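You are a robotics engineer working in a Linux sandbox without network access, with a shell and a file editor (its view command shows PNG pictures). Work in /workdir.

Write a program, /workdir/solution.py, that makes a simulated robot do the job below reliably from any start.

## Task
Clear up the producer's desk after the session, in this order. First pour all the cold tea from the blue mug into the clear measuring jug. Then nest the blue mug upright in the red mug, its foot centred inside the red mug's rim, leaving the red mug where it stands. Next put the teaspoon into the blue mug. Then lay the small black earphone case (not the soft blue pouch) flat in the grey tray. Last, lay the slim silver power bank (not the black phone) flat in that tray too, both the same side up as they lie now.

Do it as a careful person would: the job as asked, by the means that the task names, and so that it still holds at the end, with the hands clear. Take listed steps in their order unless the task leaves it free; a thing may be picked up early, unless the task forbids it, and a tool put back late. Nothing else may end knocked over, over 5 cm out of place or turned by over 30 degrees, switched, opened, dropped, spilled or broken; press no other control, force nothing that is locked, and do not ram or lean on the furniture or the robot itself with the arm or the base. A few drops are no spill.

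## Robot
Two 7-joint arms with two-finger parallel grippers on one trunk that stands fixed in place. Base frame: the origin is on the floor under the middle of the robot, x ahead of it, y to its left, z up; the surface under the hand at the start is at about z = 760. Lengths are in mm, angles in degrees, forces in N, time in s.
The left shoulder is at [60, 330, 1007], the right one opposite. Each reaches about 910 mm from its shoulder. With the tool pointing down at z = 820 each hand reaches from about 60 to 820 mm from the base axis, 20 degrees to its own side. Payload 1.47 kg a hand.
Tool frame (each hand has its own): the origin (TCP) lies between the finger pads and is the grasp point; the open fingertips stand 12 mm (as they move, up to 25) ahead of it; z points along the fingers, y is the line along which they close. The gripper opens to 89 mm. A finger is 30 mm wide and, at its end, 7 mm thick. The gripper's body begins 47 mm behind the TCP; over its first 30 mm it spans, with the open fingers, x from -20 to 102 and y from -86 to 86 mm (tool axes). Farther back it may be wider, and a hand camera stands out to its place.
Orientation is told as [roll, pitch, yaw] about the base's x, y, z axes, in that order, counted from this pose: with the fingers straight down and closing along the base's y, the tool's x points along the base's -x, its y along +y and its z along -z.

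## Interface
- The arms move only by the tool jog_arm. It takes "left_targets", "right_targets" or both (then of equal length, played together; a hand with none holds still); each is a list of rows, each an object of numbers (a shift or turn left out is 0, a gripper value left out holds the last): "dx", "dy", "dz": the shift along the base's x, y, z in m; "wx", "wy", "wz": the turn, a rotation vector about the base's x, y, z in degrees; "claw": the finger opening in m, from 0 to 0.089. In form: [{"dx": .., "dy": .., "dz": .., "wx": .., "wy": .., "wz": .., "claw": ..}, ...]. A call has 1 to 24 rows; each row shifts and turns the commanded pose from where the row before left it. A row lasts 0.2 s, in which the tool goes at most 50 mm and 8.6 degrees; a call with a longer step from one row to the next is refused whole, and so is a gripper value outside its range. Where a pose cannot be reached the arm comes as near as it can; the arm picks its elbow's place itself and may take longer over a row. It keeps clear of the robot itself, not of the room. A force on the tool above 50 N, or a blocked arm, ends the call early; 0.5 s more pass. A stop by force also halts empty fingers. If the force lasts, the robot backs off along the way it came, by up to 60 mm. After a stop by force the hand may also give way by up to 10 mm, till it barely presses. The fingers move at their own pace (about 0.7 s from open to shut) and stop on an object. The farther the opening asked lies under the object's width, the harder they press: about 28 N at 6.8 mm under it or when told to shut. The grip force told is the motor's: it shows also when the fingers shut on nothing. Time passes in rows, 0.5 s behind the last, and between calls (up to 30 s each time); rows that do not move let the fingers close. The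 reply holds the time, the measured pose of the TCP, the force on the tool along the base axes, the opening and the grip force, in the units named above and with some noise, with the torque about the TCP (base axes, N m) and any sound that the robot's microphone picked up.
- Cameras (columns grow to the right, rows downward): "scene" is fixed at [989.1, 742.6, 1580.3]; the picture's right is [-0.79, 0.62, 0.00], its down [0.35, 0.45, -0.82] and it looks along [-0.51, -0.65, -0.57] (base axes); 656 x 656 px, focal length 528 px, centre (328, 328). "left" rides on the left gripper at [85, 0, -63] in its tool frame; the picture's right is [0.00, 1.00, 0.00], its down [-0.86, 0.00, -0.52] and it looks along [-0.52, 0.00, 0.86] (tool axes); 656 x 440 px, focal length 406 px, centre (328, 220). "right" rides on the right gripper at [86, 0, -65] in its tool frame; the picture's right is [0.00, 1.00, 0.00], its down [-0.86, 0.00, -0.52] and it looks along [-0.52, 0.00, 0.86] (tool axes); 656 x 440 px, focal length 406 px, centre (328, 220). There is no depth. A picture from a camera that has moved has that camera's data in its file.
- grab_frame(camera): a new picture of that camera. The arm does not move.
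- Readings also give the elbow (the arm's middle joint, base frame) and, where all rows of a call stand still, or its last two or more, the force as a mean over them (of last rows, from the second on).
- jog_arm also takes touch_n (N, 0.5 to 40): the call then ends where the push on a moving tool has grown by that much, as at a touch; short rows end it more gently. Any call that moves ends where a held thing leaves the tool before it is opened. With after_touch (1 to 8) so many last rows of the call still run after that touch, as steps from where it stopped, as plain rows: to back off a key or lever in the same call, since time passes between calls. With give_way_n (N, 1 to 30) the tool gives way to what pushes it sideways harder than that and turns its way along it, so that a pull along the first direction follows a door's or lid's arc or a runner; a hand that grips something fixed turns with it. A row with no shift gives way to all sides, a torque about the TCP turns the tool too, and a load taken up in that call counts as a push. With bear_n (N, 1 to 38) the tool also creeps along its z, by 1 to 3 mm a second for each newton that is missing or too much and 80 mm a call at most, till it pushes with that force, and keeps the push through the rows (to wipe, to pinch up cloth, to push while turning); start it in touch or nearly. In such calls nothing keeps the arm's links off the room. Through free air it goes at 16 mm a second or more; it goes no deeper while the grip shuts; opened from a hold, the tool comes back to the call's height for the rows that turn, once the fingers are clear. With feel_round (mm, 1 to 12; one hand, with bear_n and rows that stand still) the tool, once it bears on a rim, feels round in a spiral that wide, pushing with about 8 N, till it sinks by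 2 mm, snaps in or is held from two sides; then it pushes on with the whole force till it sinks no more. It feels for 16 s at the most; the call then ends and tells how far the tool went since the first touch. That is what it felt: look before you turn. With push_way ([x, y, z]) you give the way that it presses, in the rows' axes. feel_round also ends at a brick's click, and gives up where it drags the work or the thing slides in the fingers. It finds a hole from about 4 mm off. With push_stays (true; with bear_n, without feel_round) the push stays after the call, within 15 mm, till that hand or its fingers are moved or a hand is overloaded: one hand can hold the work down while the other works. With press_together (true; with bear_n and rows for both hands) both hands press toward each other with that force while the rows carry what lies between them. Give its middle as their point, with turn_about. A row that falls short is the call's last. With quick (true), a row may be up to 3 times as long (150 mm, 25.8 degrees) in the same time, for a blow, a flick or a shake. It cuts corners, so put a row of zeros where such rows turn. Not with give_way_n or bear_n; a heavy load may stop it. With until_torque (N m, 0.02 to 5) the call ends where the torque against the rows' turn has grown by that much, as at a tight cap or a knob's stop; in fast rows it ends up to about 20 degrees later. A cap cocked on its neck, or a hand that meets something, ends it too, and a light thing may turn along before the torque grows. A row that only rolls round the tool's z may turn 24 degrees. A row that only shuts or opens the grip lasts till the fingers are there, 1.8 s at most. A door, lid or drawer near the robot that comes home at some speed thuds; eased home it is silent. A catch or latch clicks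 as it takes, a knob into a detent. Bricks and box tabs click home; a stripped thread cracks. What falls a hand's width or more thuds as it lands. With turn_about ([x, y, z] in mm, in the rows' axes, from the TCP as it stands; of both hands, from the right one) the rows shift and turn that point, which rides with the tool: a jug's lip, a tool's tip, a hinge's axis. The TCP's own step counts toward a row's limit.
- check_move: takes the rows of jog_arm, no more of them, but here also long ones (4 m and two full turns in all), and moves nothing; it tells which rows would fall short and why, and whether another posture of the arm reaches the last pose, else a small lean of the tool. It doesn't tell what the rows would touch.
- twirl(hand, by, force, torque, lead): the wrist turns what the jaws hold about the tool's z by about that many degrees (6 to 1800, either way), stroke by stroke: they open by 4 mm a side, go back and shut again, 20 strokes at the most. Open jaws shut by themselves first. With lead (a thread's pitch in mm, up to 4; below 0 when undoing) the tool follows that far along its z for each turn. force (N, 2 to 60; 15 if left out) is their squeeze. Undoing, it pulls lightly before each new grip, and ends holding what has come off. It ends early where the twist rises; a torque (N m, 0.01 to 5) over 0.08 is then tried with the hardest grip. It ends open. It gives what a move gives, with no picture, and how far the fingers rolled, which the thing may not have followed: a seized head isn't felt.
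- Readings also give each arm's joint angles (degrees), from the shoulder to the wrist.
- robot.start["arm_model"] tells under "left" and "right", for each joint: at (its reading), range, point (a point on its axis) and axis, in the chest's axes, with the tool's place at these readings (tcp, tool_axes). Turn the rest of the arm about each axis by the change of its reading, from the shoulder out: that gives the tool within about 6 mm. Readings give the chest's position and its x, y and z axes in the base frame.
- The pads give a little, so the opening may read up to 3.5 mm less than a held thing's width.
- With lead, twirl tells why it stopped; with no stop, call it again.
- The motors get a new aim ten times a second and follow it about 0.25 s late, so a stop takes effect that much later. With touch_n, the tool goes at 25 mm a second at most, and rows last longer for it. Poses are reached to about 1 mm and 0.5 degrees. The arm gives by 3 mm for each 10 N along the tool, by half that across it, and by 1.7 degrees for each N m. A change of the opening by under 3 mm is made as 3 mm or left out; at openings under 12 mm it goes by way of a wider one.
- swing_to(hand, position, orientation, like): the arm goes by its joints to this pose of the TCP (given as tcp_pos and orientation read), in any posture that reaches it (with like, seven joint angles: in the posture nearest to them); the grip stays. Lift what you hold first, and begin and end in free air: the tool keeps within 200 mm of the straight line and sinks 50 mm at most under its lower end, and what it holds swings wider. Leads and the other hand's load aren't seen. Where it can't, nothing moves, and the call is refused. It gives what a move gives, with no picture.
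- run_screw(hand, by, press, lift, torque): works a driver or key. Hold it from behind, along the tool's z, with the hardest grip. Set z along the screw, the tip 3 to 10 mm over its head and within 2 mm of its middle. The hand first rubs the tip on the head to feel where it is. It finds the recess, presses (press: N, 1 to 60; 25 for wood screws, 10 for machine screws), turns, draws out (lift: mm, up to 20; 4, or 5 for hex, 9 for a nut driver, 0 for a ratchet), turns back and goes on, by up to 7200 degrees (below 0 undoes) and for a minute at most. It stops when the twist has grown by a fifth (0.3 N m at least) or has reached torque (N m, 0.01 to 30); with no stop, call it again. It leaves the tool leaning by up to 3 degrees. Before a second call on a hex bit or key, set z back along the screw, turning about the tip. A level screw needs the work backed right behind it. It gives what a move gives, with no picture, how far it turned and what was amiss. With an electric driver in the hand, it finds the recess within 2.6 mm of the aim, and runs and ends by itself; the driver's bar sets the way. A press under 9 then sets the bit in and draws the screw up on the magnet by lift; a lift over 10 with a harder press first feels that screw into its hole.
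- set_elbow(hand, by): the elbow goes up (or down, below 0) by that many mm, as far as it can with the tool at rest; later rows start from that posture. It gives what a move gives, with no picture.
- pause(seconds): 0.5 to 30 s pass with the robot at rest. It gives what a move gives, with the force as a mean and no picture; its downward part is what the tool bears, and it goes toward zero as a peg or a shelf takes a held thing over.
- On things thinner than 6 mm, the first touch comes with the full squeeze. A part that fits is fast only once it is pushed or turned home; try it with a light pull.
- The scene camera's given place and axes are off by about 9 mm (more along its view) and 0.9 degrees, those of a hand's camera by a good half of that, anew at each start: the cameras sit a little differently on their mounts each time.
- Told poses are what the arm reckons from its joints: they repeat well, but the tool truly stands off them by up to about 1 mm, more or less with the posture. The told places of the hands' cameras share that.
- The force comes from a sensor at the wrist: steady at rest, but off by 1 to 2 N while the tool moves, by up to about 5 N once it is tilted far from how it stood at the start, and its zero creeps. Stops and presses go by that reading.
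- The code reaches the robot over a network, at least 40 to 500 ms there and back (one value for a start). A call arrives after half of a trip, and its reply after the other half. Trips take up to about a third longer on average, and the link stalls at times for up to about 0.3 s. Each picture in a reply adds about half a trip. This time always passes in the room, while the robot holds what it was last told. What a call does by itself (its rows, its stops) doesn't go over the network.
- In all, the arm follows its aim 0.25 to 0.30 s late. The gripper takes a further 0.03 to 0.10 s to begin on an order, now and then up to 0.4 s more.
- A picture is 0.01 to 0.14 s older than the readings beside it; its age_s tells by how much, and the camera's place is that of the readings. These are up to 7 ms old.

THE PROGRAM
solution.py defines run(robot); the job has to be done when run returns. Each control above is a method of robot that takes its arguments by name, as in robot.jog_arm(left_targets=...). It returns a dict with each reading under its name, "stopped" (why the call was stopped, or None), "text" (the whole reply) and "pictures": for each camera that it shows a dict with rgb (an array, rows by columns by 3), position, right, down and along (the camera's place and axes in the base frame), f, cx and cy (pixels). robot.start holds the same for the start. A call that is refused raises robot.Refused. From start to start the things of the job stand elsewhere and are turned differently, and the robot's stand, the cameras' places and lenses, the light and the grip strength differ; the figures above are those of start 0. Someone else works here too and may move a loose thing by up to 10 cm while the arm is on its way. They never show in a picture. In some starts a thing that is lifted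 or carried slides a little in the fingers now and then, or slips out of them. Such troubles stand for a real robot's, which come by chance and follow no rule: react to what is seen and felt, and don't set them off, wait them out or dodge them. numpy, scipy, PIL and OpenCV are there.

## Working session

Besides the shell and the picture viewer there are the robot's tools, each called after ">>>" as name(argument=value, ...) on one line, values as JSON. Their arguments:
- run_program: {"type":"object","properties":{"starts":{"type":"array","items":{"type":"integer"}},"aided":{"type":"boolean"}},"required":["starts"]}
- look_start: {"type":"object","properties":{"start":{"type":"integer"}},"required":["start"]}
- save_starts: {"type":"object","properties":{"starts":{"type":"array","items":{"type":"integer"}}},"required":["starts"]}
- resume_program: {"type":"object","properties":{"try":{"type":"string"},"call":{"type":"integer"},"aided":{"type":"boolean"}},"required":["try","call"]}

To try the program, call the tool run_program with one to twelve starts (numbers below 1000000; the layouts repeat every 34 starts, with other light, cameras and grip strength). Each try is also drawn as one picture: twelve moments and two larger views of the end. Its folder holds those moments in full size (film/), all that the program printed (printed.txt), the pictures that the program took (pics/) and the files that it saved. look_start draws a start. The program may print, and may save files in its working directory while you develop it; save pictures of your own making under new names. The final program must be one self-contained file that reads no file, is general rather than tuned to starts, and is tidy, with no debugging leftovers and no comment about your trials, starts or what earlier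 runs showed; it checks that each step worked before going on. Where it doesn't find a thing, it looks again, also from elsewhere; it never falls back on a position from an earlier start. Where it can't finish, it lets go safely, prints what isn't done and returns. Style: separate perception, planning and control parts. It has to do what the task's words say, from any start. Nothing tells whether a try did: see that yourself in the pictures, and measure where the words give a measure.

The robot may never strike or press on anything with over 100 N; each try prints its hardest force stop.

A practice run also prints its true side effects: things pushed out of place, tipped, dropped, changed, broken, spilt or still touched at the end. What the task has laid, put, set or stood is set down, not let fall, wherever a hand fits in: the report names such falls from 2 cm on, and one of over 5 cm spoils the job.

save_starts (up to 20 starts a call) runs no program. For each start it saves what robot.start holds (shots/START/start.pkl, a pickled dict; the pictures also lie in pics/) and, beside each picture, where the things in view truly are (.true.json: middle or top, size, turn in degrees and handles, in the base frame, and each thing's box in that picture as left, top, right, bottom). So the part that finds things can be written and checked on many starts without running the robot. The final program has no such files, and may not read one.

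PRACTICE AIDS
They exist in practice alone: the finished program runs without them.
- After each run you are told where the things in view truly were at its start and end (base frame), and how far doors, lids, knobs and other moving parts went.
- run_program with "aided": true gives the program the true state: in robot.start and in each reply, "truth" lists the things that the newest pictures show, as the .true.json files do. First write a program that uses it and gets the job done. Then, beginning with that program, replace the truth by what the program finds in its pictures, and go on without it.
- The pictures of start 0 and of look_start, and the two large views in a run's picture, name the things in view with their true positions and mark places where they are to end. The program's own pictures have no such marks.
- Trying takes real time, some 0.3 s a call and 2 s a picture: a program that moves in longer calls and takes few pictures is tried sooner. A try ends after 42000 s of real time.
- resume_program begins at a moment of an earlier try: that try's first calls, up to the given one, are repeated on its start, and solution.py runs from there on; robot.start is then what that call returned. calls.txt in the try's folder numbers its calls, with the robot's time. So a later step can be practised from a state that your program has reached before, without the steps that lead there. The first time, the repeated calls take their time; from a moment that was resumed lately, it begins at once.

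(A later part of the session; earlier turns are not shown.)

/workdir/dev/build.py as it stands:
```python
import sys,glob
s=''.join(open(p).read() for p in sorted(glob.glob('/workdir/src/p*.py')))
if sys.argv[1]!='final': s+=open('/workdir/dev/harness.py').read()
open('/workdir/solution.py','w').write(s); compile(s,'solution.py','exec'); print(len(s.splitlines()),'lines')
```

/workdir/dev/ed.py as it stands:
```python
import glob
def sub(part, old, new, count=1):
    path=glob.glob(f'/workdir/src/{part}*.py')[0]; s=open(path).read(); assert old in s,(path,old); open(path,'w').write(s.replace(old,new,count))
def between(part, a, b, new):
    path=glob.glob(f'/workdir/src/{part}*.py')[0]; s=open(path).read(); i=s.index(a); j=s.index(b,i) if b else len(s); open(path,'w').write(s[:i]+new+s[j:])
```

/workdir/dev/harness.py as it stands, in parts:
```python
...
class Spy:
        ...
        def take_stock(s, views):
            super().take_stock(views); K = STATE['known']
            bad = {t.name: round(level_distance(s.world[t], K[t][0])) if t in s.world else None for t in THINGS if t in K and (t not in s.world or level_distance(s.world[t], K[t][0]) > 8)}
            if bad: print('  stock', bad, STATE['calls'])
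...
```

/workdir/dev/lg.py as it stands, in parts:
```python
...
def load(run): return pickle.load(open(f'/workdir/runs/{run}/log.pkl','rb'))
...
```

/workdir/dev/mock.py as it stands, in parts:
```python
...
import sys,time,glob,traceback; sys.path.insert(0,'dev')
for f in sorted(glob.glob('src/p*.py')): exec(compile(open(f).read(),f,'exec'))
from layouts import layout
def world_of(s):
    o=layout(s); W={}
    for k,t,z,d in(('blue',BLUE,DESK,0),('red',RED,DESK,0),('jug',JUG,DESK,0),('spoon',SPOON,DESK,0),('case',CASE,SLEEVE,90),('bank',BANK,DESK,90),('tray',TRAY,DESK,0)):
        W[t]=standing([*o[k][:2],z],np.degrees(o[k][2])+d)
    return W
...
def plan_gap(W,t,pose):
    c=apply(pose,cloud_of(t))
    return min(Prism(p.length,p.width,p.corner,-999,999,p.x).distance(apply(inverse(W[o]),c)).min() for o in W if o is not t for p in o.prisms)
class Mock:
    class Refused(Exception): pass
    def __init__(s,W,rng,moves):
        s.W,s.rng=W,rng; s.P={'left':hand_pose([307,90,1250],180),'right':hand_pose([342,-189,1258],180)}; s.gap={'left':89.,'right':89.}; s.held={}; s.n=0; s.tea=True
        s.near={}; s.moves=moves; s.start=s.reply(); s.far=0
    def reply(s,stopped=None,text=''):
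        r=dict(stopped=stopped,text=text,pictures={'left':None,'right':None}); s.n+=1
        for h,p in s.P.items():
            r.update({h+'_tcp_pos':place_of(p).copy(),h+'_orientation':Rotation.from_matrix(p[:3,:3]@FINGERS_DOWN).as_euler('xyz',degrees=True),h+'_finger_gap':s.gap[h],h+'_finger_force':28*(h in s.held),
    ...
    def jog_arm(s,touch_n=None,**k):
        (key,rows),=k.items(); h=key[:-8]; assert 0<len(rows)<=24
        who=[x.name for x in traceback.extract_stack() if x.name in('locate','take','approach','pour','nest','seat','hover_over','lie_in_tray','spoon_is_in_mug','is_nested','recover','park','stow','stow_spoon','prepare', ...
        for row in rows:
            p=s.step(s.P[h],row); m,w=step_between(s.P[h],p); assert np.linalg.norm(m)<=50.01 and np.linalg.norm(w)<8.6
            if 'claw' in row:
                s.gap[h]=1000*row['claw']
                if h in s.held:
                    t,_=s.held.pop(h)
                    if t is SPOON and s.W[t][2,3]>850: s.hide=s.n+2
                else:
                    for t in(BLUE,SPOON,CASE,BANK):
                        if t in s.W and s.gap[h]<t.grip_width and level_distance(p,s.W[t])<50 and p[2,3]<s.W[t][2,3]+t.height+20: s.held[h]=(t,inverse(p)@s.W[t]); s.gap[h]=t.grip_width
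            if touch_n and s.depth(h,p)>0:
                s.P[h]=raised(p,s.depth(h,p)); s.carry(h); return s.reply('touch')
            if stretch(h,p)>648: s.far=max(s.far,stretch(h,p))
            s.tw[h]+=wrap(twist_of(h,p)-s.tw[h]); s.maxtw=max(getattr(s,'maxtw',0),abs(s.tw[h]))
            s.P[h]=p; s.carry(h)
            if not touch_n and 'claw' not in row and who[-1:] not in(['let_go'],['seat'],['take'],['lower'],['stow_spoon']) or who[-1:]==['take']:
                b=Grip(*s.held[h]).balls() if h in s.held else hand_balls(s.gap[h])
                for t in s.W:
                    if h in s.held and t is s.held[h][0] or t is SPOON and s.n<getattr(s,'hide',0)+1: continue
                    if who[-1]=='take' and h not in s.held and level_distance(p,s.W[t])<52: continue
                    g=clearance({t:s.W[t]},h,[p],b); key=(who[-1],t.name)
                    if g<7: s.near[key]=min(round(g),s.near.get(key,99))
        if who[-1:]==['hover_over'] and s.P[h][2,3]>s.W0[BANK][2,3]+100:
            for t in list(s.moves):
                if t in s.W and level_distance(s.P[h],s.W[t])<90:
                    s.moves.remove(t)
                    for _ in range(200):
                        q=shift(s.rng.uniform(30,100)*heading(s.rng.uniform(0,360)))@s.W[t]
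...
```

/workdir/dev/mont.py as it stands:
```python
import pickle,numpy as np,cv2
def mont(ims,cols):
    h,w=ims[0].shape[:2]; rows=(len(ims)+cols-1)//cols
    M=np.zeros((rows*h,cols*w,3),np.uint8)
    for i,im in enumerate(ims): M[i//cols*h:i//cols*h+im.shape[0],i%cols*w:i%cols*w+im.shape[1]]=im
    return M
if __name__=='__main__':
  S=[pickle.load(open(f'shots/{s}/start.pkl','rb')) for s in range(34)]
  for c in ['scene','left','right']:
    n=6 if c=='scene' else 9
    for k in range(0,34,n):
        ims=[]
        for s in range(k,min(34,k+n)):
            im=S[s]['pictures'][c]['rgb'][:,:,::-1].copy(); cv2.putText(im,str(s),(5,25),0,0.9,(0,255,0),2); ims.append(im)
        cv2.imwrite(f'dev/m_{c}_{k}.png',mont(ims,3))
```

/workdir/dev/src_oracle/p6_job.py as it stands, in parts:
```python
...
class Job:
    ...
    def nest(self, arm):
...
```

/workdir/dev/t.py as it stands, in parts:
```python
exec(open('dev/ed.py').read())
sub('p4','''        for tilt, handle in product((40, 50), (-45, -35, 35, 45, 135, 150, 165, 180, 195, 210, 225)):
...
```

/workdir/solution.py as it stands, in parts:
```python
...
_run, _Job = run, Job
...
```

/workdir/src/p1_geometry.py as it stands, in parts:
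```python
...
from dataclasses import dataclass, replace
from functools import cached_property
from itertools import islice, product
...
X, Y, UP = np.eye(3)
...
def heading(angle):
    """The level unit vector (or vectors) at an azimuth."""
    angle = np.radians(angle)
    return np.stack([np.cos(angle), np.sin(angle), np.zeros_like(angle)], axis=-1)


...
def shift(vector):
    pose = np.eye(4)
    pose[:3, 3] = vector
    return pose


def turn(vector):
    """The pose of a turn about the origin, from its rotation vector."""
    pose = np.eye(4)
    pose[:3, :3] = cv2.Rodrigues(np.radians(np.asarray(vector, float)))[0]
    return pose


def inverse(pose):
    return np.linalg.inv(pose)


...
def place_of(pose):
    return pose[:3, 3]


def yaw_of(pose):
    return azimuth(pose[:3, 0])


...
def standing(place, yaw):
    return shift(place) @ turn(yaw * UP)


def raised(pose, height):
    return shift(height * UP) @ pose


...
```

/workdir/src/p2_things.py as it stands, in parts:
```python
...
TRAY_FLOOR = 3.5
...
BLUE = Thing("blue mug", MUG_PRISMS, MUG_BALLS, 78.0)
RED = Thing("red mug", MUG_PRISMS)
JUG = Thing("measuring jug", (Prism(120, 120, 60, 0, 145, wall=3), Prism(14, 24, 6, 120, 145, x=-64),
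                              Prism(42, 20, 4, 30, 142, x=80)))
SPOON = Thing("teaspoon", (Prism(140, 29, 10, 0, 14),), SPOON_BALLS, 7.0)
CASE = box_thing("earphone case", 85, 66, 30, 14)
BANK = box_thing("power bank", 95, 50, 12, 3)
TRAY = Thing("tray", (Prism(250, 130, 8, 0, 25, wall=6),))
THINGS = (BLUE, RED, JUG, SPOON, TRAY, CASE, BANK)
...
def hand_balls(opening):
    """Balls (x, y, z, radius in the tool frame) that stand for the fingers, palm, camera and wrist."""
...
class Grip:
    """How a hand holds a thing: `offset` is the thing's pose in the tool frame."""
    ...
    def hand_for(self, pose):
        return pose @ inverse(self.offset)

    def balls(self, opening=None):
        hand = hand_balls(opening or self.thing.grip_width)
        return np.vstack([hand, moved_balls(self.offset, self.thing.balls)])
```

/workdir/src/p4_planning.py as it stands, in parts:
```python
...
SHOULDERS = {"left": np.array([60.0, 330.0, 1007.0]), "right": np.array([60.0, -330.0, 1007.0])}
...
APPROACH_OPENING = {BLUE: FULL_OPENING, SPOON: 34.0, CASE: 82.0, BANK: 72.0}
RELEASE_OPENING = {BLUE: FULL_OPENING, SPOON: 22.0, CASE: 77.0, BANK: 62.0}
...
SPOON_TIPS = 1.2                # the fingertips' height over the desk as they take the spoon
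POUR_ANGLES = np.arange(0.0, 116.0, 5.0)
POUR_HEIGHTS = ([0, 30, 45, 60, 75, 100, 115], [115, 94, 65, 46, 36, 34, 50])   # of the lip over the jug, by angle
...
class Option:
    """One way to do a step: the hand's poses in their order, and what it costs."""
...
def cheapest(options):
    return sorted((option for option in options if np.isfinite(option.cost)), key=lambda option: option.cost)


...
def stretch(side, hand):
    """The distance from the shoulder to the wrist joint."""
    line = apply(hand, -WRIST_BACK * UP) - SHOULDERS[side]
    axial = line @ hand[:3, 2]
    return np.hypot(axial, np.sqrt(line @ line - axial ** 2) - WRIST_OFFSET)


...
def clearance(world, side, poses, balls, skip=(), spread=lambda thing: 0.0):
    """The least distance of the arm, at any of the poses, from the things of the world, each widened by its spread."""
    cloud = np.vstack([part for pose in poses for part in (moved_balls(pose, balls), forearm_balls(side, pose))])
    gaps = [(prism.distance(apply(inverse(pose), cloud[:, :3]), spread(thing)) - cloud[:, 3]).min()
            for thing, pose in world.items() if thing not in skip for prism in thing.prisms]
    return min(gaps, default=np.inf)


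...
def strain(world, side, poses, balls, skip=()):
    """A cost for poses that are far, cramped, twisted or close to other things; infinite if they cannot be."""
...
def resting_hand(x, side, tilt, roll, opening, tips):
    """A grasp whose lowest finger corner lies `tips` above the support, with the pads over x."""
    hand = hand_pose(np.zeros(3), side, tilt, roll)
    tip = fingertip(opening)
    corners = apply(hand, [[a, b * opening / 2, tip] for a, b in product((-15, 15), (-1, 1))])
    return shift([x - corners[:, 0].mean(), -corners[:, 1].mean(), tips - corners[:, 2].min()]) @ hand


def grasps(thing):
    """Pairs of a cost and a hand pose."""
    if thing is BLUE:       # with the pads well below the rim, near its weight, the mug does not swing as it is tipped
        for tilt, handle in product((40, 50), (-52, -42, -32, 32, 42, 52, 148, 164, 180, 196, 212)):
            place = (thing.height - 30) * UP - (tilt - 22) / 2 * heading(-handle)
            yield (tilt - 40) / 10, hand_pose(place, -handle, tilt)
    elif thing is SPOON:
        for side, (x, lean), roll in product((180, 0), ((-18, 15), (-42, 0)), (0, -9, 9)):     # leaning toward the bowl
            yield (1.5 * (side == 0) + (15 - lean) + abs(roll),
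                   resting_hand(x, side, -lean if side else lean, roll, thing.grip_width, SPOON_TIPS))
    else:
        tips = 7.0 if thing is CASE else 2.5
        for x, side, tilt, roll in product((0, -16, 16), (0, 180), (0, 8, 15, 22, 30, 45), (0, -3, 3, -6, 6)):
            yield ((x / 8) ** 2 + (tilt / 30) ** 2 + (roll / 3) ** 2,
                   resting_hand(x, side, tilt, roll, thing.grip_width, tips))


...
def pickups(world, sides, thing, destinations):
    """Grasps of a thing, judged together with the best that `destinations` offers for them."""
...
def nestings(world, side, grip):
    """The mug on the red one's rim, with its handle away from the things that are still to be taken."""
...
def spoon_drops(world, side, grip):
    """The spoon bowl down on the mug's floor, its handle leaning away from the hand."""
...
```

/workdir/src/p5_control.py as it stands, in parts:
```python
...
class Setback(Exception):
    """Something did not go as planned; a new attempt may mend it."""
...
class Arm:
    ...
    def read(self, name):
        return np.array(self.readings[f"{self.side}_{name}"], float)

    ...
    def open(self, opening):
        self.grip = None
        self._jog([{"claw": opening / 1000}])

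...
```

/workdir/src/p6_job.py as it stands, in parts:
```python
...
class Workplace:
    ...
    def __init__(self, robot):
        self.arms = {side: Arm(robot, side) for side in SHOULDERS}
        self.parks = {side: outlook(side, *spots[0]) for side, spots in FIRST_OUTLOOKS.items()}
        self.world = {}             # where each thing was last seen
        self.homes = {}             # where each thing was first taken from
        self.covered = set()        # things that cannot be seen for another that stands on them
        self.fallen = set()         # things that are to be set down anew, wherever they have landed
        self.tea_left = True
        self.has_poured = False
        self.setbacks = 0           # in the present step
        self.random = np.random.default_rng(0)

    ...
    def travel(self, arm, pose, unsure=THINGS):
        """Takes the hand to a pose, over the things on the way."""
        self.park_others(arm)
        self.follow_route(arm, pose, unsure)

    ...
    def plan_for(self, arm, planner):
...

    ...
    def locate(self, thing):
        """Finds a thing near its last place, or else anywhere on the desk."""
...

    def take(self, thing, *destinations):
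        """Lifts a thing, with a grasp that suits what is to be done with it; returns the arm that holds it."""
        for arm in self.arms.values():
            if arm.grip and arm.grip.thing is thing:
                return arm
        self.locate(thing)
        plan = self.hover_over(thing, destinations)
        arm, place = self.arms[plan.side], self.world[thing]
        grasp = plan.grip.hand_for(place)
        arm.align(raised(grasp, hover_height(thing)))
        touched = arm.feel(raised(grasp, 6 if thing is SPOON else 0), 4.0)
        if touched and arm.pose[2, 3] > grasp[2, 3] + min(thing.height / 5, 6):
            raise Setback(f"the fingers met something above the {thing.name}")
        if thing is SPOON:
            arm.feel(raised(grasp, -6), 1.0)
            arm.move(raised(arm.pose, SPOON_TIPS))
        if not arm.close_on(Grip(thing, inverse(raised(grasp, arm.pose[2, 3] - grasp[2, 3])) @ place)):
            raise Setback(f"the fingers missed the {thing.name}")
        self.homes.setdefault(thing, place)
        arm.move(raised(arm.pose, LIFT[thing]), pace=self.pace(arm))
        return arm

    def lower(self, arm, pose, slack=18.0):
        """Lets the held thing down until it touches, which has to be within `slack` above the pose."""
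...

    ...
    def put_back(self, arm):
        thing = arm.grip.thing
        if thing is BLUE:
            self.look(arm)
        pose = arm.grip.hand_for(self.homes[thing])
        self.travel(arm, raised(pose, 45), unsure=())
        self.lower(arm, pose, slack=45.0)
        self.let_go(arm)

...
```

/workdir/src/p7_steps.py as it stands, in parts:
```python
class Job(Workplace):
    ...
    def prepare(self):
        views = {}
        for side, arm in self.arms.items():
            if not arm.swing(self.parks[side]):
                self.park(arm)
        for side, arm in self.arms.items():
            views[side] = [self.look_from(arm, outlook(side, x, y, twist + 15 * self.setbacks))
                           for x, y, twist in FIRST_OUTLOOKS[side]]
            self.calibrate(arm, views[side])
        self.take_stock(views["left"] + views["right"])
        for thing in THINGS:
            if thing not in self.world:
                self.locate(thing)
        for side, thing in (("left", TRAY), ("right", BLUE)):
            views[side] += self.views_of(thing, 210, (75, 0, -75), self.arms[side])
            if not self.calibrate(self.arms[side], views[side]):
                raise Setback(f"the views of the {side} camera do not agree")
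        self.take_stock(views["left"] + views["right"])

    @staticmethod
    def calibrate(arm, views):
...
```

View /workdir/runs/023_start42/film.png

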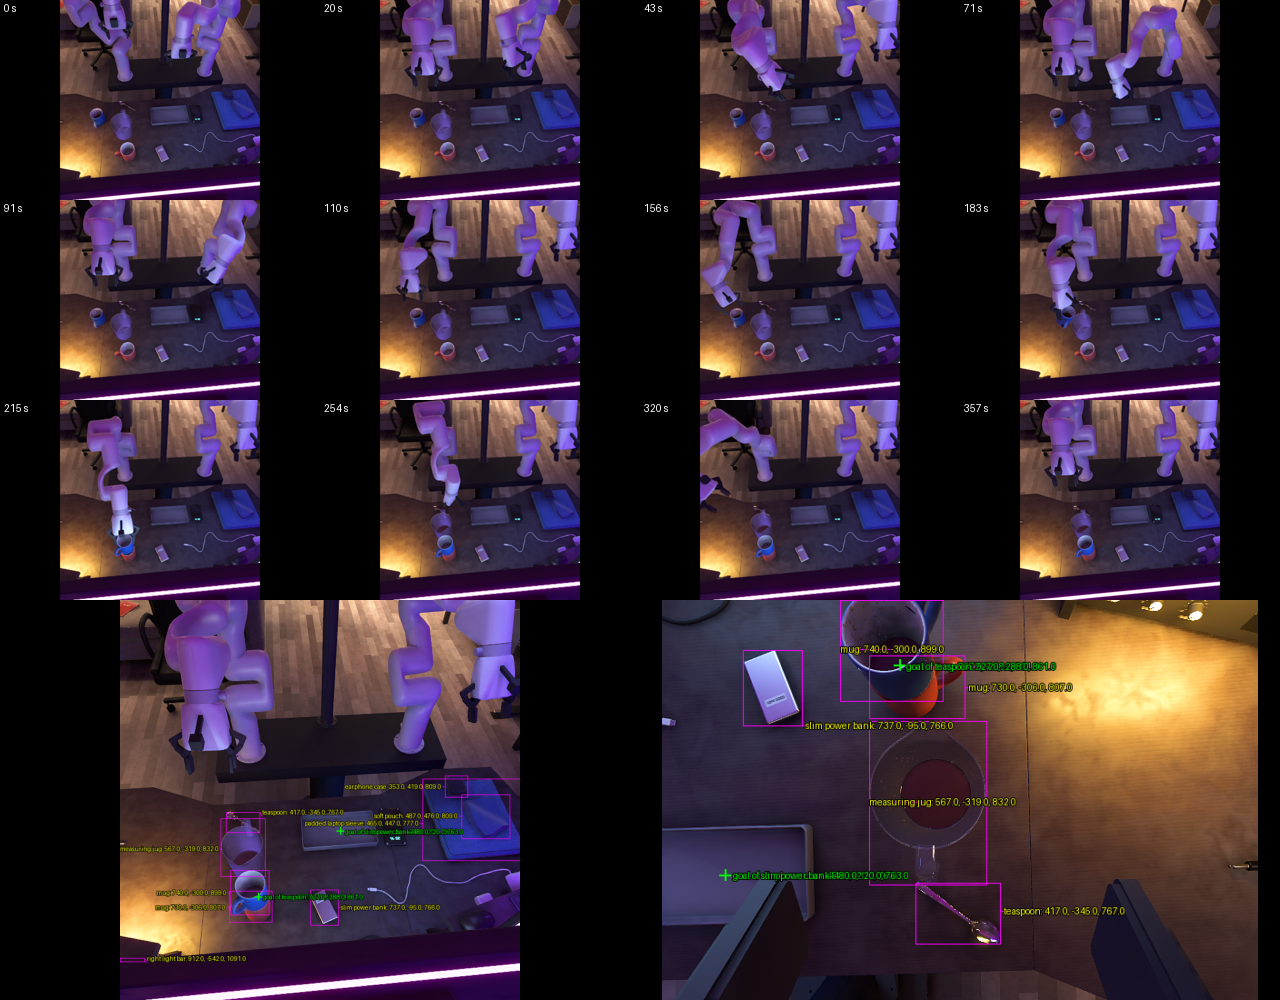

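```bash
cd /workdir && export OMP_NUM_THREADS=1 && grep -H "TRUTH moved" runs/*/printed.txt | cut -c1-150 | head -50; cat dev/lg.py | head -40
```

```text
runs/010_start10/printed.txt:  TRUTH moved teaspoon [ 643. -152.  912.] -> [ 639. -154.  910.] yaw -176 -180 tilt 65 call 145 jog_arm
runs/010_start8/printed.txt:  TRUTH moved measuring jug [ 580. -320.  760.] -> [ 614. -305.  778.] yaw 176 166 tilt 25 call 96 jog_arm
runs/010_start8/printed.txt:  TRUTH moved measuring jug [ 614. -304.  778.] -> [ 632. -295.  780.] yaw 166 147 tilt 36 call 99 jog_arm
runs/010_start8/printed.txt:  TRUTH moved red mug [ 726. -287.  760.] -> [ 753. -283.  760.] yaw -79 -88 tilt 0 call 99 jog_arm
runs/010_start8/printed.txt:  TRUTH moved measuring jug [ 632. -295.  780.] -> [ 622. -288.  780.] yaw 148 139 tilt 44 call 101 jog_arm
runs/010_start8/printed.txt:  TRUTH moved measuring jug [ 622. -293.  780.] -> [ 622. -289.  780.] yaw 141 136 tilt 44 call 107 jog_arm
runs/010_start8/printed.txt:  TRUTH moved blue mug [ 726. -286.  855.] -> [ 719. -287.  855.] yaw -32 -32 tilt 0 call 153 jog_arm
runs/010_start9/printed.txt:  TRUTH moved earphone case [396. 414. 794.] -> [405. 443. 794.] yaw -82 -83 tilt 0 call 132 jog_arm
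runs/012_start14/printed.txt:  TRUTH moved teaspoon [375. -85. 760.] -> [ 382. -150.  760.] tilt 13 call 113 jog_arm
runs/012_start14/printed.txt:  TRUTH moved teaspoon [ 382. -150.  760.] -> [ 383. -155.  760.] tilt 5 call 114 pause
runs/012_start21/printed.txt:  TRUTH moved measuring jug [ 649. -558.  760.] -> [ 647. -554.  760.] tilt 0 call 78 jog_arm
runs/012_start21/printed.txt:  TRUTH moved measuring jug [ 647. -554.  760.] -> [ 660. -537.  766.] tilt 16 call 123 jog_arm
runs/012_start21/printed.txt:  TRUTH moved measuring jug [ 660. -537.  766.] -> [ 644. -560.  760.] tilt 0 call 124 jog_arm
runs/012_start21/printed.txt:  TRUTH moved measuring jug [ 644. -560.  760.] -> [ 643. -563.  760.] tilt 0 call 126 jog_arm
runs/012_start21/printed.txt:  TRUTH moved measuring jug [ 643. -563.  760.] -> [ 641. -568.  760.] tilt 0 call 127 jog_arm
runs/012_start22/printed.txt:  TRUTH moved earphone case [351. 393. 794.] -> [354. 392. 794.] tilt 0 call 161 jog_arm
runs/020_start27/printed.txt:  TRUTH moved earphone case [382. 464. 794.] -> [347. 456. 794.] tilt 0 call 174 jog_arm
runs/020_start29/printed.txt:  TRUTH moved blue mug [ 579. -100.  851.] -> [559. -94. 859.] tilt 38 call 355 jog_arm
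runs/020_start32/printed.txt:  TRUTH moved teaspoon [ 586. -232.  760.] -> [ 525. -228.  760.] tilt 153 call 196 jog_arm
runs/020_start32/printed.txt:  TRUTH moved teaspoon [ 525. -228.  760.] -> [ 506. -228.  760.] tilt 176 call 197 pause
runs/020_start33/printed.txt:  TRUTH moved teaspoon [ 458. -219.  760.] -> [ 448. -293.  760.] tilt 1 call 127 jog_arm
runs/020_start33/printed.txt:  TRUTH moved teaspoon [ 448. -293.  760.] -> [ 447. -296.  760.] tilt 5 call 128 pause
runs/022_start35/printed.txt:  TRUTH moved teaspoon [ 758. -207.  813.] -> [ 784. -225.  760.] tilt 0 call 245 jog_arm
runs/022_start36/printed.txt:  TRUTH moved teaspoon [ 433. -189.  760.] -> [ 395. -198.  760.] tilt 0 call 164 jog_arm
runs/022_start36/printed.txt:  TRUTH moved teaspoon [ 395. -198.  760.] -> [ 362. -205.  760.] tilt 0 call 165 set_elbow
runs/023_start35/printed.txt:  TRUTH moved red mug [ 774. -143.  760.] -> [ 773. -140.  760.] tilt 0 call 245 jog_arm
runs/023_start42/printed.txt:  TRUTH moved teaspoon [ 378. -305.  760.] -> [ 399. -326.  760.] tilt 22 call 155 jog_arm
runs/023_start42/printed.txt:  TRUTH moved teaspoon [ 399. -326.  760.] -> [ 417. -345.  760.] tilt 0 call 156 pause
import pickle,glob,cv2,sys,numpy as np
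sys.path.insert(0,'/workdir/dev')
from mont import mont
def load(run): return pickle.load(open(f'/workdir/runs/{run}/log.pkl','rb'))
def rgb(run,e): return np.ascontiguousarray(cv2.imread(e['file'])[:,:,::-1])
def frames(run):
    E=[e for e in load(run) if e['name']=='grab_frame']
    F=sorted((f for f in glob.glob(f'/workdir/runs/{run}/pics/*.png') if not f.split('/')[-1].startswith('000_')),key=lambda f:int(f.split('/')[-1].split('_')[0]))
    assert len(E)==len(F),(len(E),len(F))
    for e,f in zip(E,F): e['file']=f; e['run']=run; assert e['side'] in f.split('/')[-1]
    return E
def sheet(items,cols=5,scale=.5,gamma=.75,out='/workdir/dev/v.png'):
    ims=[]
    for run,e in items:
        im=(255*(rgb(run,e)[:,:,::-1]/255.)**gamma).astype(np.uint8); im=cv2.resize(im,None,fx=scale,fy=scale,interpolation=cv2.INTER_AREA)
        cv2.putText(im,f"{run[4:]} {e['n']} {'/'.join(e['stack'][-2:])}",(3,14),0,0.45,(0,255,0),1); ims.append(im)
    cv2.imwrite(out,mont(ims,cols))
def calls(run,a=0,b=9999):
    for e in load(run):
        if a<=e['n']<=b and e['name'] not in('grab_frame','check_move'):
            r=e['r']; k=e['kw']; h='left' if 'left_targets' in k or k.get('hand')=='left' else 'right'
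            print(e['n'],e['name'][:3],h[0],len(k.get(h+'_targets',[])),r['time_s'],r[h+'_tcp_pos'],'J',np.round(r[h+'_joint angles']).astype(int).tolist(),'el',round(r[h+'_elbow'][2]),'F',r.get(h+'_mean force',r[h+'_contact_force']),'g',r[h+'_finger_gap'],'T' if r['stopped'] else '')
if __name__=='__main__':
    run=sys.argv[2]
    if sys.argv[1]=='c': calls(run,*map(int,sys.argv[3:]))
    else:
        a,b=map(int,sys.argv[3:5]) if len(sys.argv)>3 else (0,9999)
        sheet([(run,e) for e in frames(run) if a<=e['n']<=b])
```

```bash
cd /workdir && export OMP_NUM_THREADS=1 && cat > dev/mc.py <<'E'
"""feasibility of pickups after a random move"""
import sys,time,glob,pickle; sys.path.insert(0,'dev')
for f in sorted(glob.glob('src/p*.py')): exec(compile(open(f).read(),f,'exec'))
src=open('dev/mock.py').read(); exec(src[src.index('from layouts'):src.index('class Mock')])
def moved_world(k,t):
    rng=np.random.default_rng(k); W=world_of(k%34)
    if t is not BLUE:
        g=cheapest(pickups(W,SHOULDERS,BLUE,[pours,nestings]))[0] if k%34 not in NEST else None
        if g:
            rest={o:p for o,p in W.items() if o is not BLUE}
            NEST[k%34]=cheapest(nestings(rest,g.side,g.grip))[0].poses[-1]@g.grip.offset
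        W[BLUE]=NEST[k%34]
    if t in (CASE,BANK): W.pop(SPOON)
    if t is BANK: W[CASE]=W[TRAY]@standing([60,0,TRAY_FLOOR],0)
    for _ in range(200):
        q=shift(rng.uniform(40,100)*heading(rng.uniform(0,360)))@W[t]@turn(rng.uniform(-20,20)*UP)
        if plan_gap(W,t,q)>8 and 300<q[0,3]<800: W[t]=q; break
    return W
try: NEST=pickle.load(open('dev/nest.pkl','rb'))
except Exception: NEST={}
if __name__=='__main__':
    t,d={'s':(SPOON,[spoon_drops]),'b':(BLUE,[pours,nestings]),'p':(BANK,[tray_slots]),'c':(CASE,[tray_slots])}[sys.argv[1]]
    bad=[];cost=[]
    for k in range(int(sys.argv[2]),int(sys.argv[3])):
        W=moved_world(k,t); o=pickups(W,SHOULDERS,t,d)
        if not o: bad.append(k)
        else: cost.append(o[0].cost)
    print(t.name,len(bad),'of',len(bad)+len(cost),bad,np.round(np.percentile(cost,[50,80,90,97]),1)); pickle.dump(NEST,open('dev/nest.pkl','wb'))
E
time python dev/mc.py s 0 340; (python dev/mc.py b 0 170 &  python dev/mc.py p 0 170; wait)
```

```text
teaspoon 3 of 340 [8, 124, 288] [ 8.   9.8 11.2 17.5]
power bank 9 of 170 [41, 65, 72, 79, 97, 106, 109, 112, 138] [ 1.5  3.9  6.8 12.3]
blue mug 0 of 170 [] [1.6 3.1 3.6 4.9]
real	1m4.756s
user	1m4.431s
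sys	0m0.124s
```

```bash
cd /workdir && export OMP_NUM_THREADS=1 && cat > dev/t2.py <<'E'
__name__='x'; exec(open('dev/mc.py').read())
BY={t.name:t for t in THINGS}
Ws=[{BY[k]:v for k,v in pickle.load(open('dev/w42.pkl','rb')).items()}]+[moved_world(k,SPOON) for k in (8,124,288)]
for W in Ws:
    print({t.name[-6:]:(*np.round(place_of(p)[:2]).astype(int).tolist(),round(yaw_of(p))) for t,p in W.items()})
    rest={t:p for t,p in W.items() if t is not SPOON}
    for x,lean in ((-18,15),(-42,0),(-30,0),(-18,0),(-18,-15),(-30,-15),(-42,-15),(-18,-30),(5,15),(5,0),(-18,30),(0,-30)):
        row=[]
        for side in (180,0):
            l=resting_hand(x,side,-lean if side else lean,0,7,1.2); h=W[SPOON]@l
            g=max(clearance(rest,s,[h,raised(h,56)],hand_balls(34)) if stretch(s,h)<642 else -99 for s in SHOULDERS); d=cheapest(spoon_drops(rest,'right',Grip(SPOON,inverse(l))))
            row.append((round(g),round(float(d[0].cost),1) if d else None))
        print('  ',x,lean,row)
for k in (41, 65, 72, 79, 97, 106, 109, 112, 138):
    W=moved_world(k,BANK); rest={t:p for t,p in W.items() if t is not BANK}
    o=[(round(clearance(rest,s,[W[BANK]@l],hand_balls(72))),round(max(stretch(s,W[BANK]@l),stretch(s,raised(W[BANK]@l,54))))) for s in SHOULDERS for c,l in grasps(BANK)]
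    print(k,{t.name[-6:]:(*np.round(place_of(p)[:2]).astype(int).tolist(),round(yaw_of(p))) for t,p in W.items() if t in (BANK,RED,JUG,TRAY)},'maxgap',max(o),'reachable maxgap',max([a for a in o if a[1]<642],default=None),'min stretch',min(a[1] for a in o))
E
python dev/t2.py
```

```text
{'ue mug': (728, -288, -41), 'ed mug': (727, -289, -81), 'ng jug': (581, -322, 178), 'aspoon': (417, -344, -125), 'tray': (479, -21, 90), 'e case': (351, 417, 175), 'r bank': (736, -97, 20)}
   -18 15 [(-17, 7.7), (-17, 9.0)]
   -42 0 [(-12, 1.8), (-12, 3.1)]
   -30 0 [(-4, 8.2), (-4, 9.5)]
   -18 0 [(6, None), (6, None)]
   -18 -15 [(7, None), (27, None)]
   -30 -15 [(14, None), (18, None)]
   -42 -15 [(7, 6.9), (7, 8.2)]
   -18 -30 [(9, None), (29, None)]
   5 15 [(-3, None), (-3, None)]
   5 0 [(9, None), (27, None)]
   -18 30 [(-16, 2.3), (-16, 3.5)]
   0 -30 [(19, None), (44, None)]
{'ue mug': (726, -287, -38), 'ed mug': (726, -287, -79), 'ng jug': (581, -320, 176), 'aspoon': (437, -310, -131), 'e case': (353, 419, -4), 'r bank': (737, -95, -160), 'tray': (480, -20, -90)}
   -18 15 [(-18, 7.7), (-18, 9.0)]
   -42 0 [(-21, 1.8), (-21, 3.1)]
   -30 0 [(-24, 8.2), (-24, 9.5)]
   -18 0 [(-18, None), (-18, None)]
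   -18 -15 [(0, None), (0, None)]
   -30 -15 [(-11, None), (-11, None)]
   -42 -15 [(-19, 6.9), (-19, 8.2)]
   -18 -30 [(4, None), (7, None)]
   5 15 [(-23, None), (-23, None)]
   5 0 [(-2, None), (-2, None)]
   -18 30 [(-12, 2.3), (-12, 3.5)]
   0 -30 [(1, None), (18, None)]
{'ue mug': (698, -101, -160), 'ed mug': (698, -101, -132), 'ng jug': (635, -405, 89), 'aspoon': (547, -395, 96), 'e case': (351, 393, 63), 'r bank': (609, -4, 178), 'tray': (480, -20, -90)}
   -18 15 [(-20, 7.7), (-20, 9.0)]
   -42 0 [(-24, 1.8), (-24, 3.1)]
   -30 0 [(-27, 8.2), (-27, 9.5)]
   -18 0 [(-28, None), (-28, None)]
   -18 -15 [(-19, None), (-19, None)]
   -30 -15 [(-24, None), (-24, None)]
   -42 -15 [(-27, 6.9), (-27, 8.2)]
   -18 -30 [(-11, None), (-11, None)]
   5 15 [(-27, None), (-27, None)]
   5 0 [(-24, None), (-24, None)]
   -18 30 [(-11, 2.3), (-11, 3.5)]
   0 -30 [(-10, None), (-10, None)]
{'ue mug': (693, -4, -15), 'ed mug': (693, -4, 65), 'ng jug': (599, -364, -22), 'aspoon': (355, -127, -75), 'e case': (297, 407, -90), 'r bank': (565, 70, 173), 'tray': (430, 30, -90)}
   -18 15 [(-6, 7.7), (-6, 9.2)]
   -42 0 [(-6, 1.8), (-6, 3.1)]
   -30 0 [(-5, 8.2), (-5, 9.5)]
   -18 0 [(-4, None), (-4, None)]
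   -18 -15 [(-3, None), (-3, None)]
   -30 -15 [(-6, None), (-6, None)]
   -42 -15 [(-6, 6.9), (-6, 8.2)]
   -18 -30 [(-1, None), (-1, None)]
   5 15 [(11, None), (11, None)]
   5 0 [(16, None), (16, None)]
   -18 30 [(-6, 2.3), (-6, 4.1)]
   0 -30 [(15, None), (15, None)]
41 {'ed mug': (708, -70, -58), 'ng jug': (676, -346, -113), 'r bank': (769, 20, -118), 'tray': (530, 80, -90)} maxgap (69, 770) reachable maxgap (-27, 604) min stretch 559
65 {'ed mug': (722, -117, -4), 'ng jug': (705, -291, 160), 'r bank': (647, -109, 75), 'tray': (480, -20, -90)} maxgap (0, 705) reachable maxgap (0, 456) min stretch 439
72 {'ed mug': (632, -55, -85), 'ng jug': (689, -242, -96), 'r bank': (790, 106, 76), 'tray': (430, 80, -90)} maxgap (174, 677) reachable maxgap (-24, 635) min stretch 635
79 {'ed mug': (590, -94, -11), 'ng jug': (676, -422, -74), 'r bank': (786, 121, -104), 'tray': (430, 80, -90)} maxgap (186, 659) reachable maxgap (-30, 637) min stretch 637
97 {'ed mug': (580, -99, -90), 'ng jug': (649, -558, -136), 'r bank': (618, -42, 142), 'tray': (430, 30, -90)} maxgap (-6, 827) reachable maxgap (-6, 536) min stretch 421
106 {'ed mug': (632, -55, -85), 'ng jug': (689, -242, -96), 'r bank': (796, 127, 72), 'tray': (430, 80, -90)} maxgap (180, 698) reachable maxgap (-32, 640) min stretch 640
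109 {'ed mug': (708, -70, -58), 'ng jug': (676, -346, -113), 'r bank': (631, 62, -98), 'tray': (530, 80, -90)} maxgap (-4, 805) reachable maxgap (-4, 636) min stretch 485
112 {'ed mug': (634, -153, 139), 'ng jug': (678, -379, 138), 'r bank': (671, -71, 6), 'tray': (430, -20, -90)} maxgap (31, 824) reachable maxgap (9, 617) min stretch 416
138 {'ed mug': (735, -107, 175), 'ng jug': (482, -547, 2), 'r bank': (782, 112, -110), 'tray': (430, -20, -90)} maxgap (184, 704) reachable maxgap (-17, 641) min stretch 618
```

```bash
cd /workdir && export OMP_NUM_THREADS=1 && cp -r src /tmp/src_before_relocate && python - <<'E'
exec(open('dev/ed.py').read())
sub('p1','from functools import cached_property','from functools import cached_property, partial')
sub('p4','''POUR_ANGLES =''','''SPOON_HOLDS = ((0, -18, 15), (9, -18, 30), (9, -18, 0), (10, -18, -30),     # cost, x, the fingers' lean to the bowl
               (11, -2, 0), (12, -6, -30), (14, -42, 0), (14, -42, 30))
POUR_ANGLES =''')
between('p4','''        for side, (x, lean), roll in product((180, 0)''','''    else:
        tips =''','''        for (cost, x, lean), side, roll in product(SPOON_HOLDS, (180, 0), (0, -9, 9)):
            yield (cost + 1.5 * (side == 0) + abs(roll),
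                   resting_hand(x, side, -lean if side else lean, roll, thing.grip_width, SPOON_TIPS))
''')
open('src/p4_planning.py','a').write('''

def set_downs(home, world, side, grip):
    """The thing at the place where it stood at first, turned as little as may be."""
    for yaw in (0, -45, 45, -90, 90, 180):
        hand = grip.hand_for(home @ turn(yaw * UP))
        poses = [raised(hand, 45), hand]
        yield Option(strain(world, side, poses, grip.balls(RELEASE_OPENING[grip.thing])) + abs(yaw) / 6, poses)
''')
sub('p6','# where each thing was first taken from','# where each thing stood at first')
sub('p6','''    def take(self, thing, *destinations):
        """Lifts a thing, with a grasp that suits what is to be done with it; returns the arm that holds it."""
        for arm in self.arms.values():
            if arm.grip and arm.grip.thing is thing:
                return arm
        self.locate(thing)
        plan =''','''    def take(self, thing, *destinations):
        """Finds and lifts a thing; one that has come to be hemmed in is first taken back to where it stood."""
        for arm in self.arms.values():
            if arm.grip and arm.grip.thing is thing:
                return arm
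        self.locate(thing)
        if not pickups(self.world, SHOULDERS, thing, destinations):
            self.put_back(self.lift(thing, [partial(set_downs, self.homes[thing])]))
            self.locate(thing)
        return self.lift(thing, destinations)

    def lift(self, thing, destinations):
        """Lifts a thing, with a grasp that suits what is to be done with it; returns the arm that holds it."""
        plan =''')
sub('p6','''        self.homes.setdefault(thing, place)
''','')
sub('p6','''        pose = arm.grip.hand_for(self.homes[thing])
        self.travel(arm, raised(pose, 45), unsure=())
        self.lower(arm, pose, slack=45.0)''','''        above, pose = self.plan_for(arm, partial(set_downs, self.homes[thing])).poses
        self.travel(arm, above, unsure=())
        self.lower(arm, pose, slack=45.0)''')
sub('p7','''                raise Setback(f"the views of the {side} camera do not agree")
        self.take_stock(views["left"] + views["right"])
''','''                raise Setback(f"the views of the {side} camera do not agree")
        self.take_stock(views["left"] + views["right"])
        self.homes = dict(self.world)
''')
s=open('dev/mock.py').read().replace("'locate','take',","'locate','lift',").replace("==['take']","==['lift']").replace("['take'],","['lift'],").replace("who[-1]=='take'","who[-1]=='lift'")
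open('dev/mock.py','w').write(s)
s=open('dev/harness.py').read().replace("'take', ","'take', 'lift', 'put_back', "); open('dev/harness.py','w').write(s)
E
cat > dev/t2.py <<'E'
__name__='x'; exec(open('dev/mc.py').read())
BY={t.name:t for t in THINGS}
Ws=[(8,SPOON,{BY[k]:v for k,v in pickle.load(open('dev/w42.pkl','rb')).items()})]+[(k,SPOON,moved_world(k,SPOON)) for k in (8,124,288)]+[(k,BANK,moved_world(k,BANK)) for k in (65,97,109,112)]
for k,t,W in Ws:
    for d in ([spoon_drops if t is SPOON else tray_slots],[partial(set_downs,world_of(k%34)[t])]):
        o=pickups(W,SHOULDERS,t,d); rest={a:p for a,p in W.items() if a is not t}
        print(k,t.name,[(round(x.cost,1),round(clearance(rest,x.side,x.poses[:2],hand_balls(APPROACH_OPENING[t]))),np.round(inverse(x.grip.offset)[:3,2],2).tolist(),round(inverse(x.grip.offset)[0,3])) for x in o[:2]])
E
python dev/t2.py; python dev/mc.py s 0 340; cat runs/023_start42/calls.txt | sed -n 140,160p | cut -c1-100
```

```text
8 teaspoon []
8 teaspoon [(np.float64(13.5), 14, [0.0, 0.0, -1.0], -2), (np.float64(14.4), 20, [0.0, -0.0, -1.0], -2)]
8 teaspoon [(np.float64(28.9), 6, [0.49, 0.16, -0.86], -54)]
8 teaspoon [(np.float64(19.9), 14, [-0.5, -0.0, -0.87], 6), (np.float64(20.4), 4, [-0.5, 0.0, -0.87], -6)]
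124 teaspoon [(np.float64(32.6), 3, [0.49, -0.16, -0.86], -54), (np.float64(36.0), 3, [0.49, -0.16, -0.86], -54)]
124 teaspoon [(np.float64(33.0), 3, [0.49, -0.16, -0.86], -54), (np.float64(34.5), 3, [0.49, -0.16, -0.86], -54)]
288 teaspoon []
288 teaspoon [(np.float64(15.5), 9, [-0.5, 0.0, -0.87], 6), (np.float64(15.6), 9, [0.0, -0.0, -1.0], -2)]
65 power bank []
65 power bank []
97 power bank []
97 power bank []
109 power bank []
109 power bank []
112 power bank []
112 power bank []
teaspoon 2 of 340 [123, 288] [ 8.   9.8 11.3 16.5]
140 233.9 s jog_arm
141 235.2 s jog_arm
142 236.3 s pause
143 236.3 s grab_frame
144 239.8 s jog_arm
145 240.8 s pause
146 240.9 s grab_frame
147 241.9 s check_move
148 243.9 s jog_arm
149 246.4 s jog_arm
150 247.4 s jog_arm
151 248.6 s jog_arm
152 249.7 s pause
153 249.8 s grab_frame
154 250.9 s jog_arm
155 252.1 s jog_arm
156 253.2 s pause
157 253.2 s grab_frame
158 254.4 s jog_arm
159 256.5 s jog_arm
160 257.8 s jog_arm
```

```bash
cd /workdir && export OMP_NUM_THREADS=1 && ls dev && cat > dev/resume.py <<'E'
"""dev build that begins at a step with the state that a run had at a call:  RUN CALL STEP [extra code]"""
import sys,subprocess; sys.path.insert(0,'dev')
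from lg import *
run,n,step=sys.argv[1],int(sys.argv[2]),int(sys.argv[3]); extra=sys.argv[4] if len(sys.argv)>4 else ''
E=[e for e in load(run) if e['name']=='grab_frame']
upto=[e for e in E if e['n']<=n]; world={k:v.tolist() for k,v in upto[-1]['world'].items()}
first=[e for e in E if 'prepare' not in e['stack']][0]; homes={k:v.tolist() for k,v in first['world'].items()}
mounts={s:[e['mount'] for e in E if e['side']==s and e['mount'] is not None][-1] for s in('left','right')}
subprocess.run(['python','dev/build.py','dev'])
open('solution.py','a').write(f'''

_BY={{t.name:t for t in THINGS}}
def _prepare(s):
    s.world={{_BY[k]:np.array(v) for k,v in {world!r}.items()}}; s.homes={{_BY[k]:np.array(v) for k,v in {homes!r}.items()}}
    for k,v in {({k:v.tolist() for k,v in mounts.items()})!r}.items(): s.arms[k].mount=np.array(v)
    if {step}>1: s.tea_left=False; s.has_poured=True; s.covered.add(RED)
    if {step}>2: s.covered.add(SPOON)
_Job.prepare=_prepare
if {step}>1: _Job.move_mug=lambda s:None
if {step}>2: _Job.stow_spoon=lambda s:None
{extra}
''')
E
python dev/resume.py 023_start42 156 2 '_Job.stow=lambda s,t:None; _Job.inspect=lambda s:None' && cp solution.py /tmp/resume42.py && python -c "compile(open('/workdir/solution.py').read(),'s','exec')"
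```

```text
R.npy
R0.npy
R1.npy
base.py
build.py
cand.pkl
cand0.pkl
cand1.pkl
crops.py
data.py
drops.py
ed.py
ev0.pkl
ev1.pkl
evalfind.py
evalheld.py
exp_grasp.py
exp_seat.py
feat.py
feat2.py
harness.py
kin.py
layouts.py
lg.py
m_left_0.png
m_left_18.png
m_left_27.png
m_left_9.png
m_right_0.png
m_right_18.png
m_right_27.png
m_right_9.png
m_scene_0.png
m_scene_12.png
m_scene_18.png
m_scene_24.png
m_scene_30.png
m_scene_6.png
mc.py
mean.py
meas.py
meas2.py
mock.py
mont.py
mount0.npy
mounts.pkl
nest.pkl
nesterr.py
o0.txt
o1.txt
ov.py
plan_test.py
pourgeo.py
pv.py
pv2.py
release.py
report.py
seatlog.py
show.py
slides.py
solution_020.py
solution_dev_backup.py
src_020
src_oracle
swing.py
t.py
t1.py
t2.py
tiles.py
track.py
truecal.py
v.png
v0.png
v1.png
w110.pkl
w112.pkl
w123.pkl
w143.pkl
w40.pkl
w42.pkl
w89.pkl
1970 lines
```

>>> resume_program(try="023_start42", call=156, aided=true)

```text
start 42: the program ran to its end; ended at 346 s after 70 calls; force stops 0; side effects: none; picture: runs/024_start42/film.png
truly, at the start (base frame, mm): mug middle [497.0, -487.0, 807.0], turned -5.0 degrees; measuring jug middle [567.0, -319.0, 832.0], turned 176.0 degrees; mug middle [730.0, -306.0, 807.0], turned -79.0 degrees; teaspoon middle [378.0, -305.0, 767.0], turned -124.0 degrees; earphone case middle [353.0, 419.0, 809.0], turned -94.0 degrees; drive tray top [480.0, -20.0, 763.0], turned -90.0 degrees; slim power bank middle [737.0, -95.0, 766.0], turned 110.0 degrees; drive tray middle [480.0, -20.0, 772.0], turned -90.0 degrees; mobile phone middle [475.0, 169.0, 764.0], turned -93.0 degrees
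truly, at the end (base frame, mm): mug middle [740.0, -300.0, 899.0], turned -41.0 degrees; measuring jug middle [567.0, -319.0, 832.0], turned 176.0 degrees; mug middle [730.0, -306.0, 807.0], turned -79.0 degrees; teaspoon middle [746.0, -284.0, 921.0], turned -166.0 degrees; earphone case middle [353.0, 419.0, 809.0], turned -94.0 degrees; drive tray top [480.0, -20.0, 763.0], turned -90.0 degrees; slim power bank middle [737.0, -95.0, 766.0], turned 110.0 degrees; right light bar middle [912.0, -542.0, 1091.0], turned -90.0 degrees; soft pouch middle [487.0, 476.0, 809.0]; padded laptop sleeve middle [465.0, 447.0, 777.0], turned -89.0 degrees; headphone amplifier singer level knob middle [832.0, -560.0, 810.0], turned to -0.0 degrees (shut 0.0, open 270.0)
truly, parts that move: microphone preamp gain knob turns from 0 (shut) to 270 (open) degrees: -0 at the start, -0 to -0 on the way, -0 at the end; headphone amplifier singer level knob turns from 0 (shut) to 270 (open) degrees: -0 at the start, -0 to -0 on the way, -0 at the end; keyboard tray slides from 0 (shut) to 170 (open) mm: 0 at the start, 0 to 0 on the way, 0 at the end
The desk is cleared.
  steps [0, 0, 70, 70, 70, 70] tilts [0, 0, 0, 0] short None cpu 3
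```

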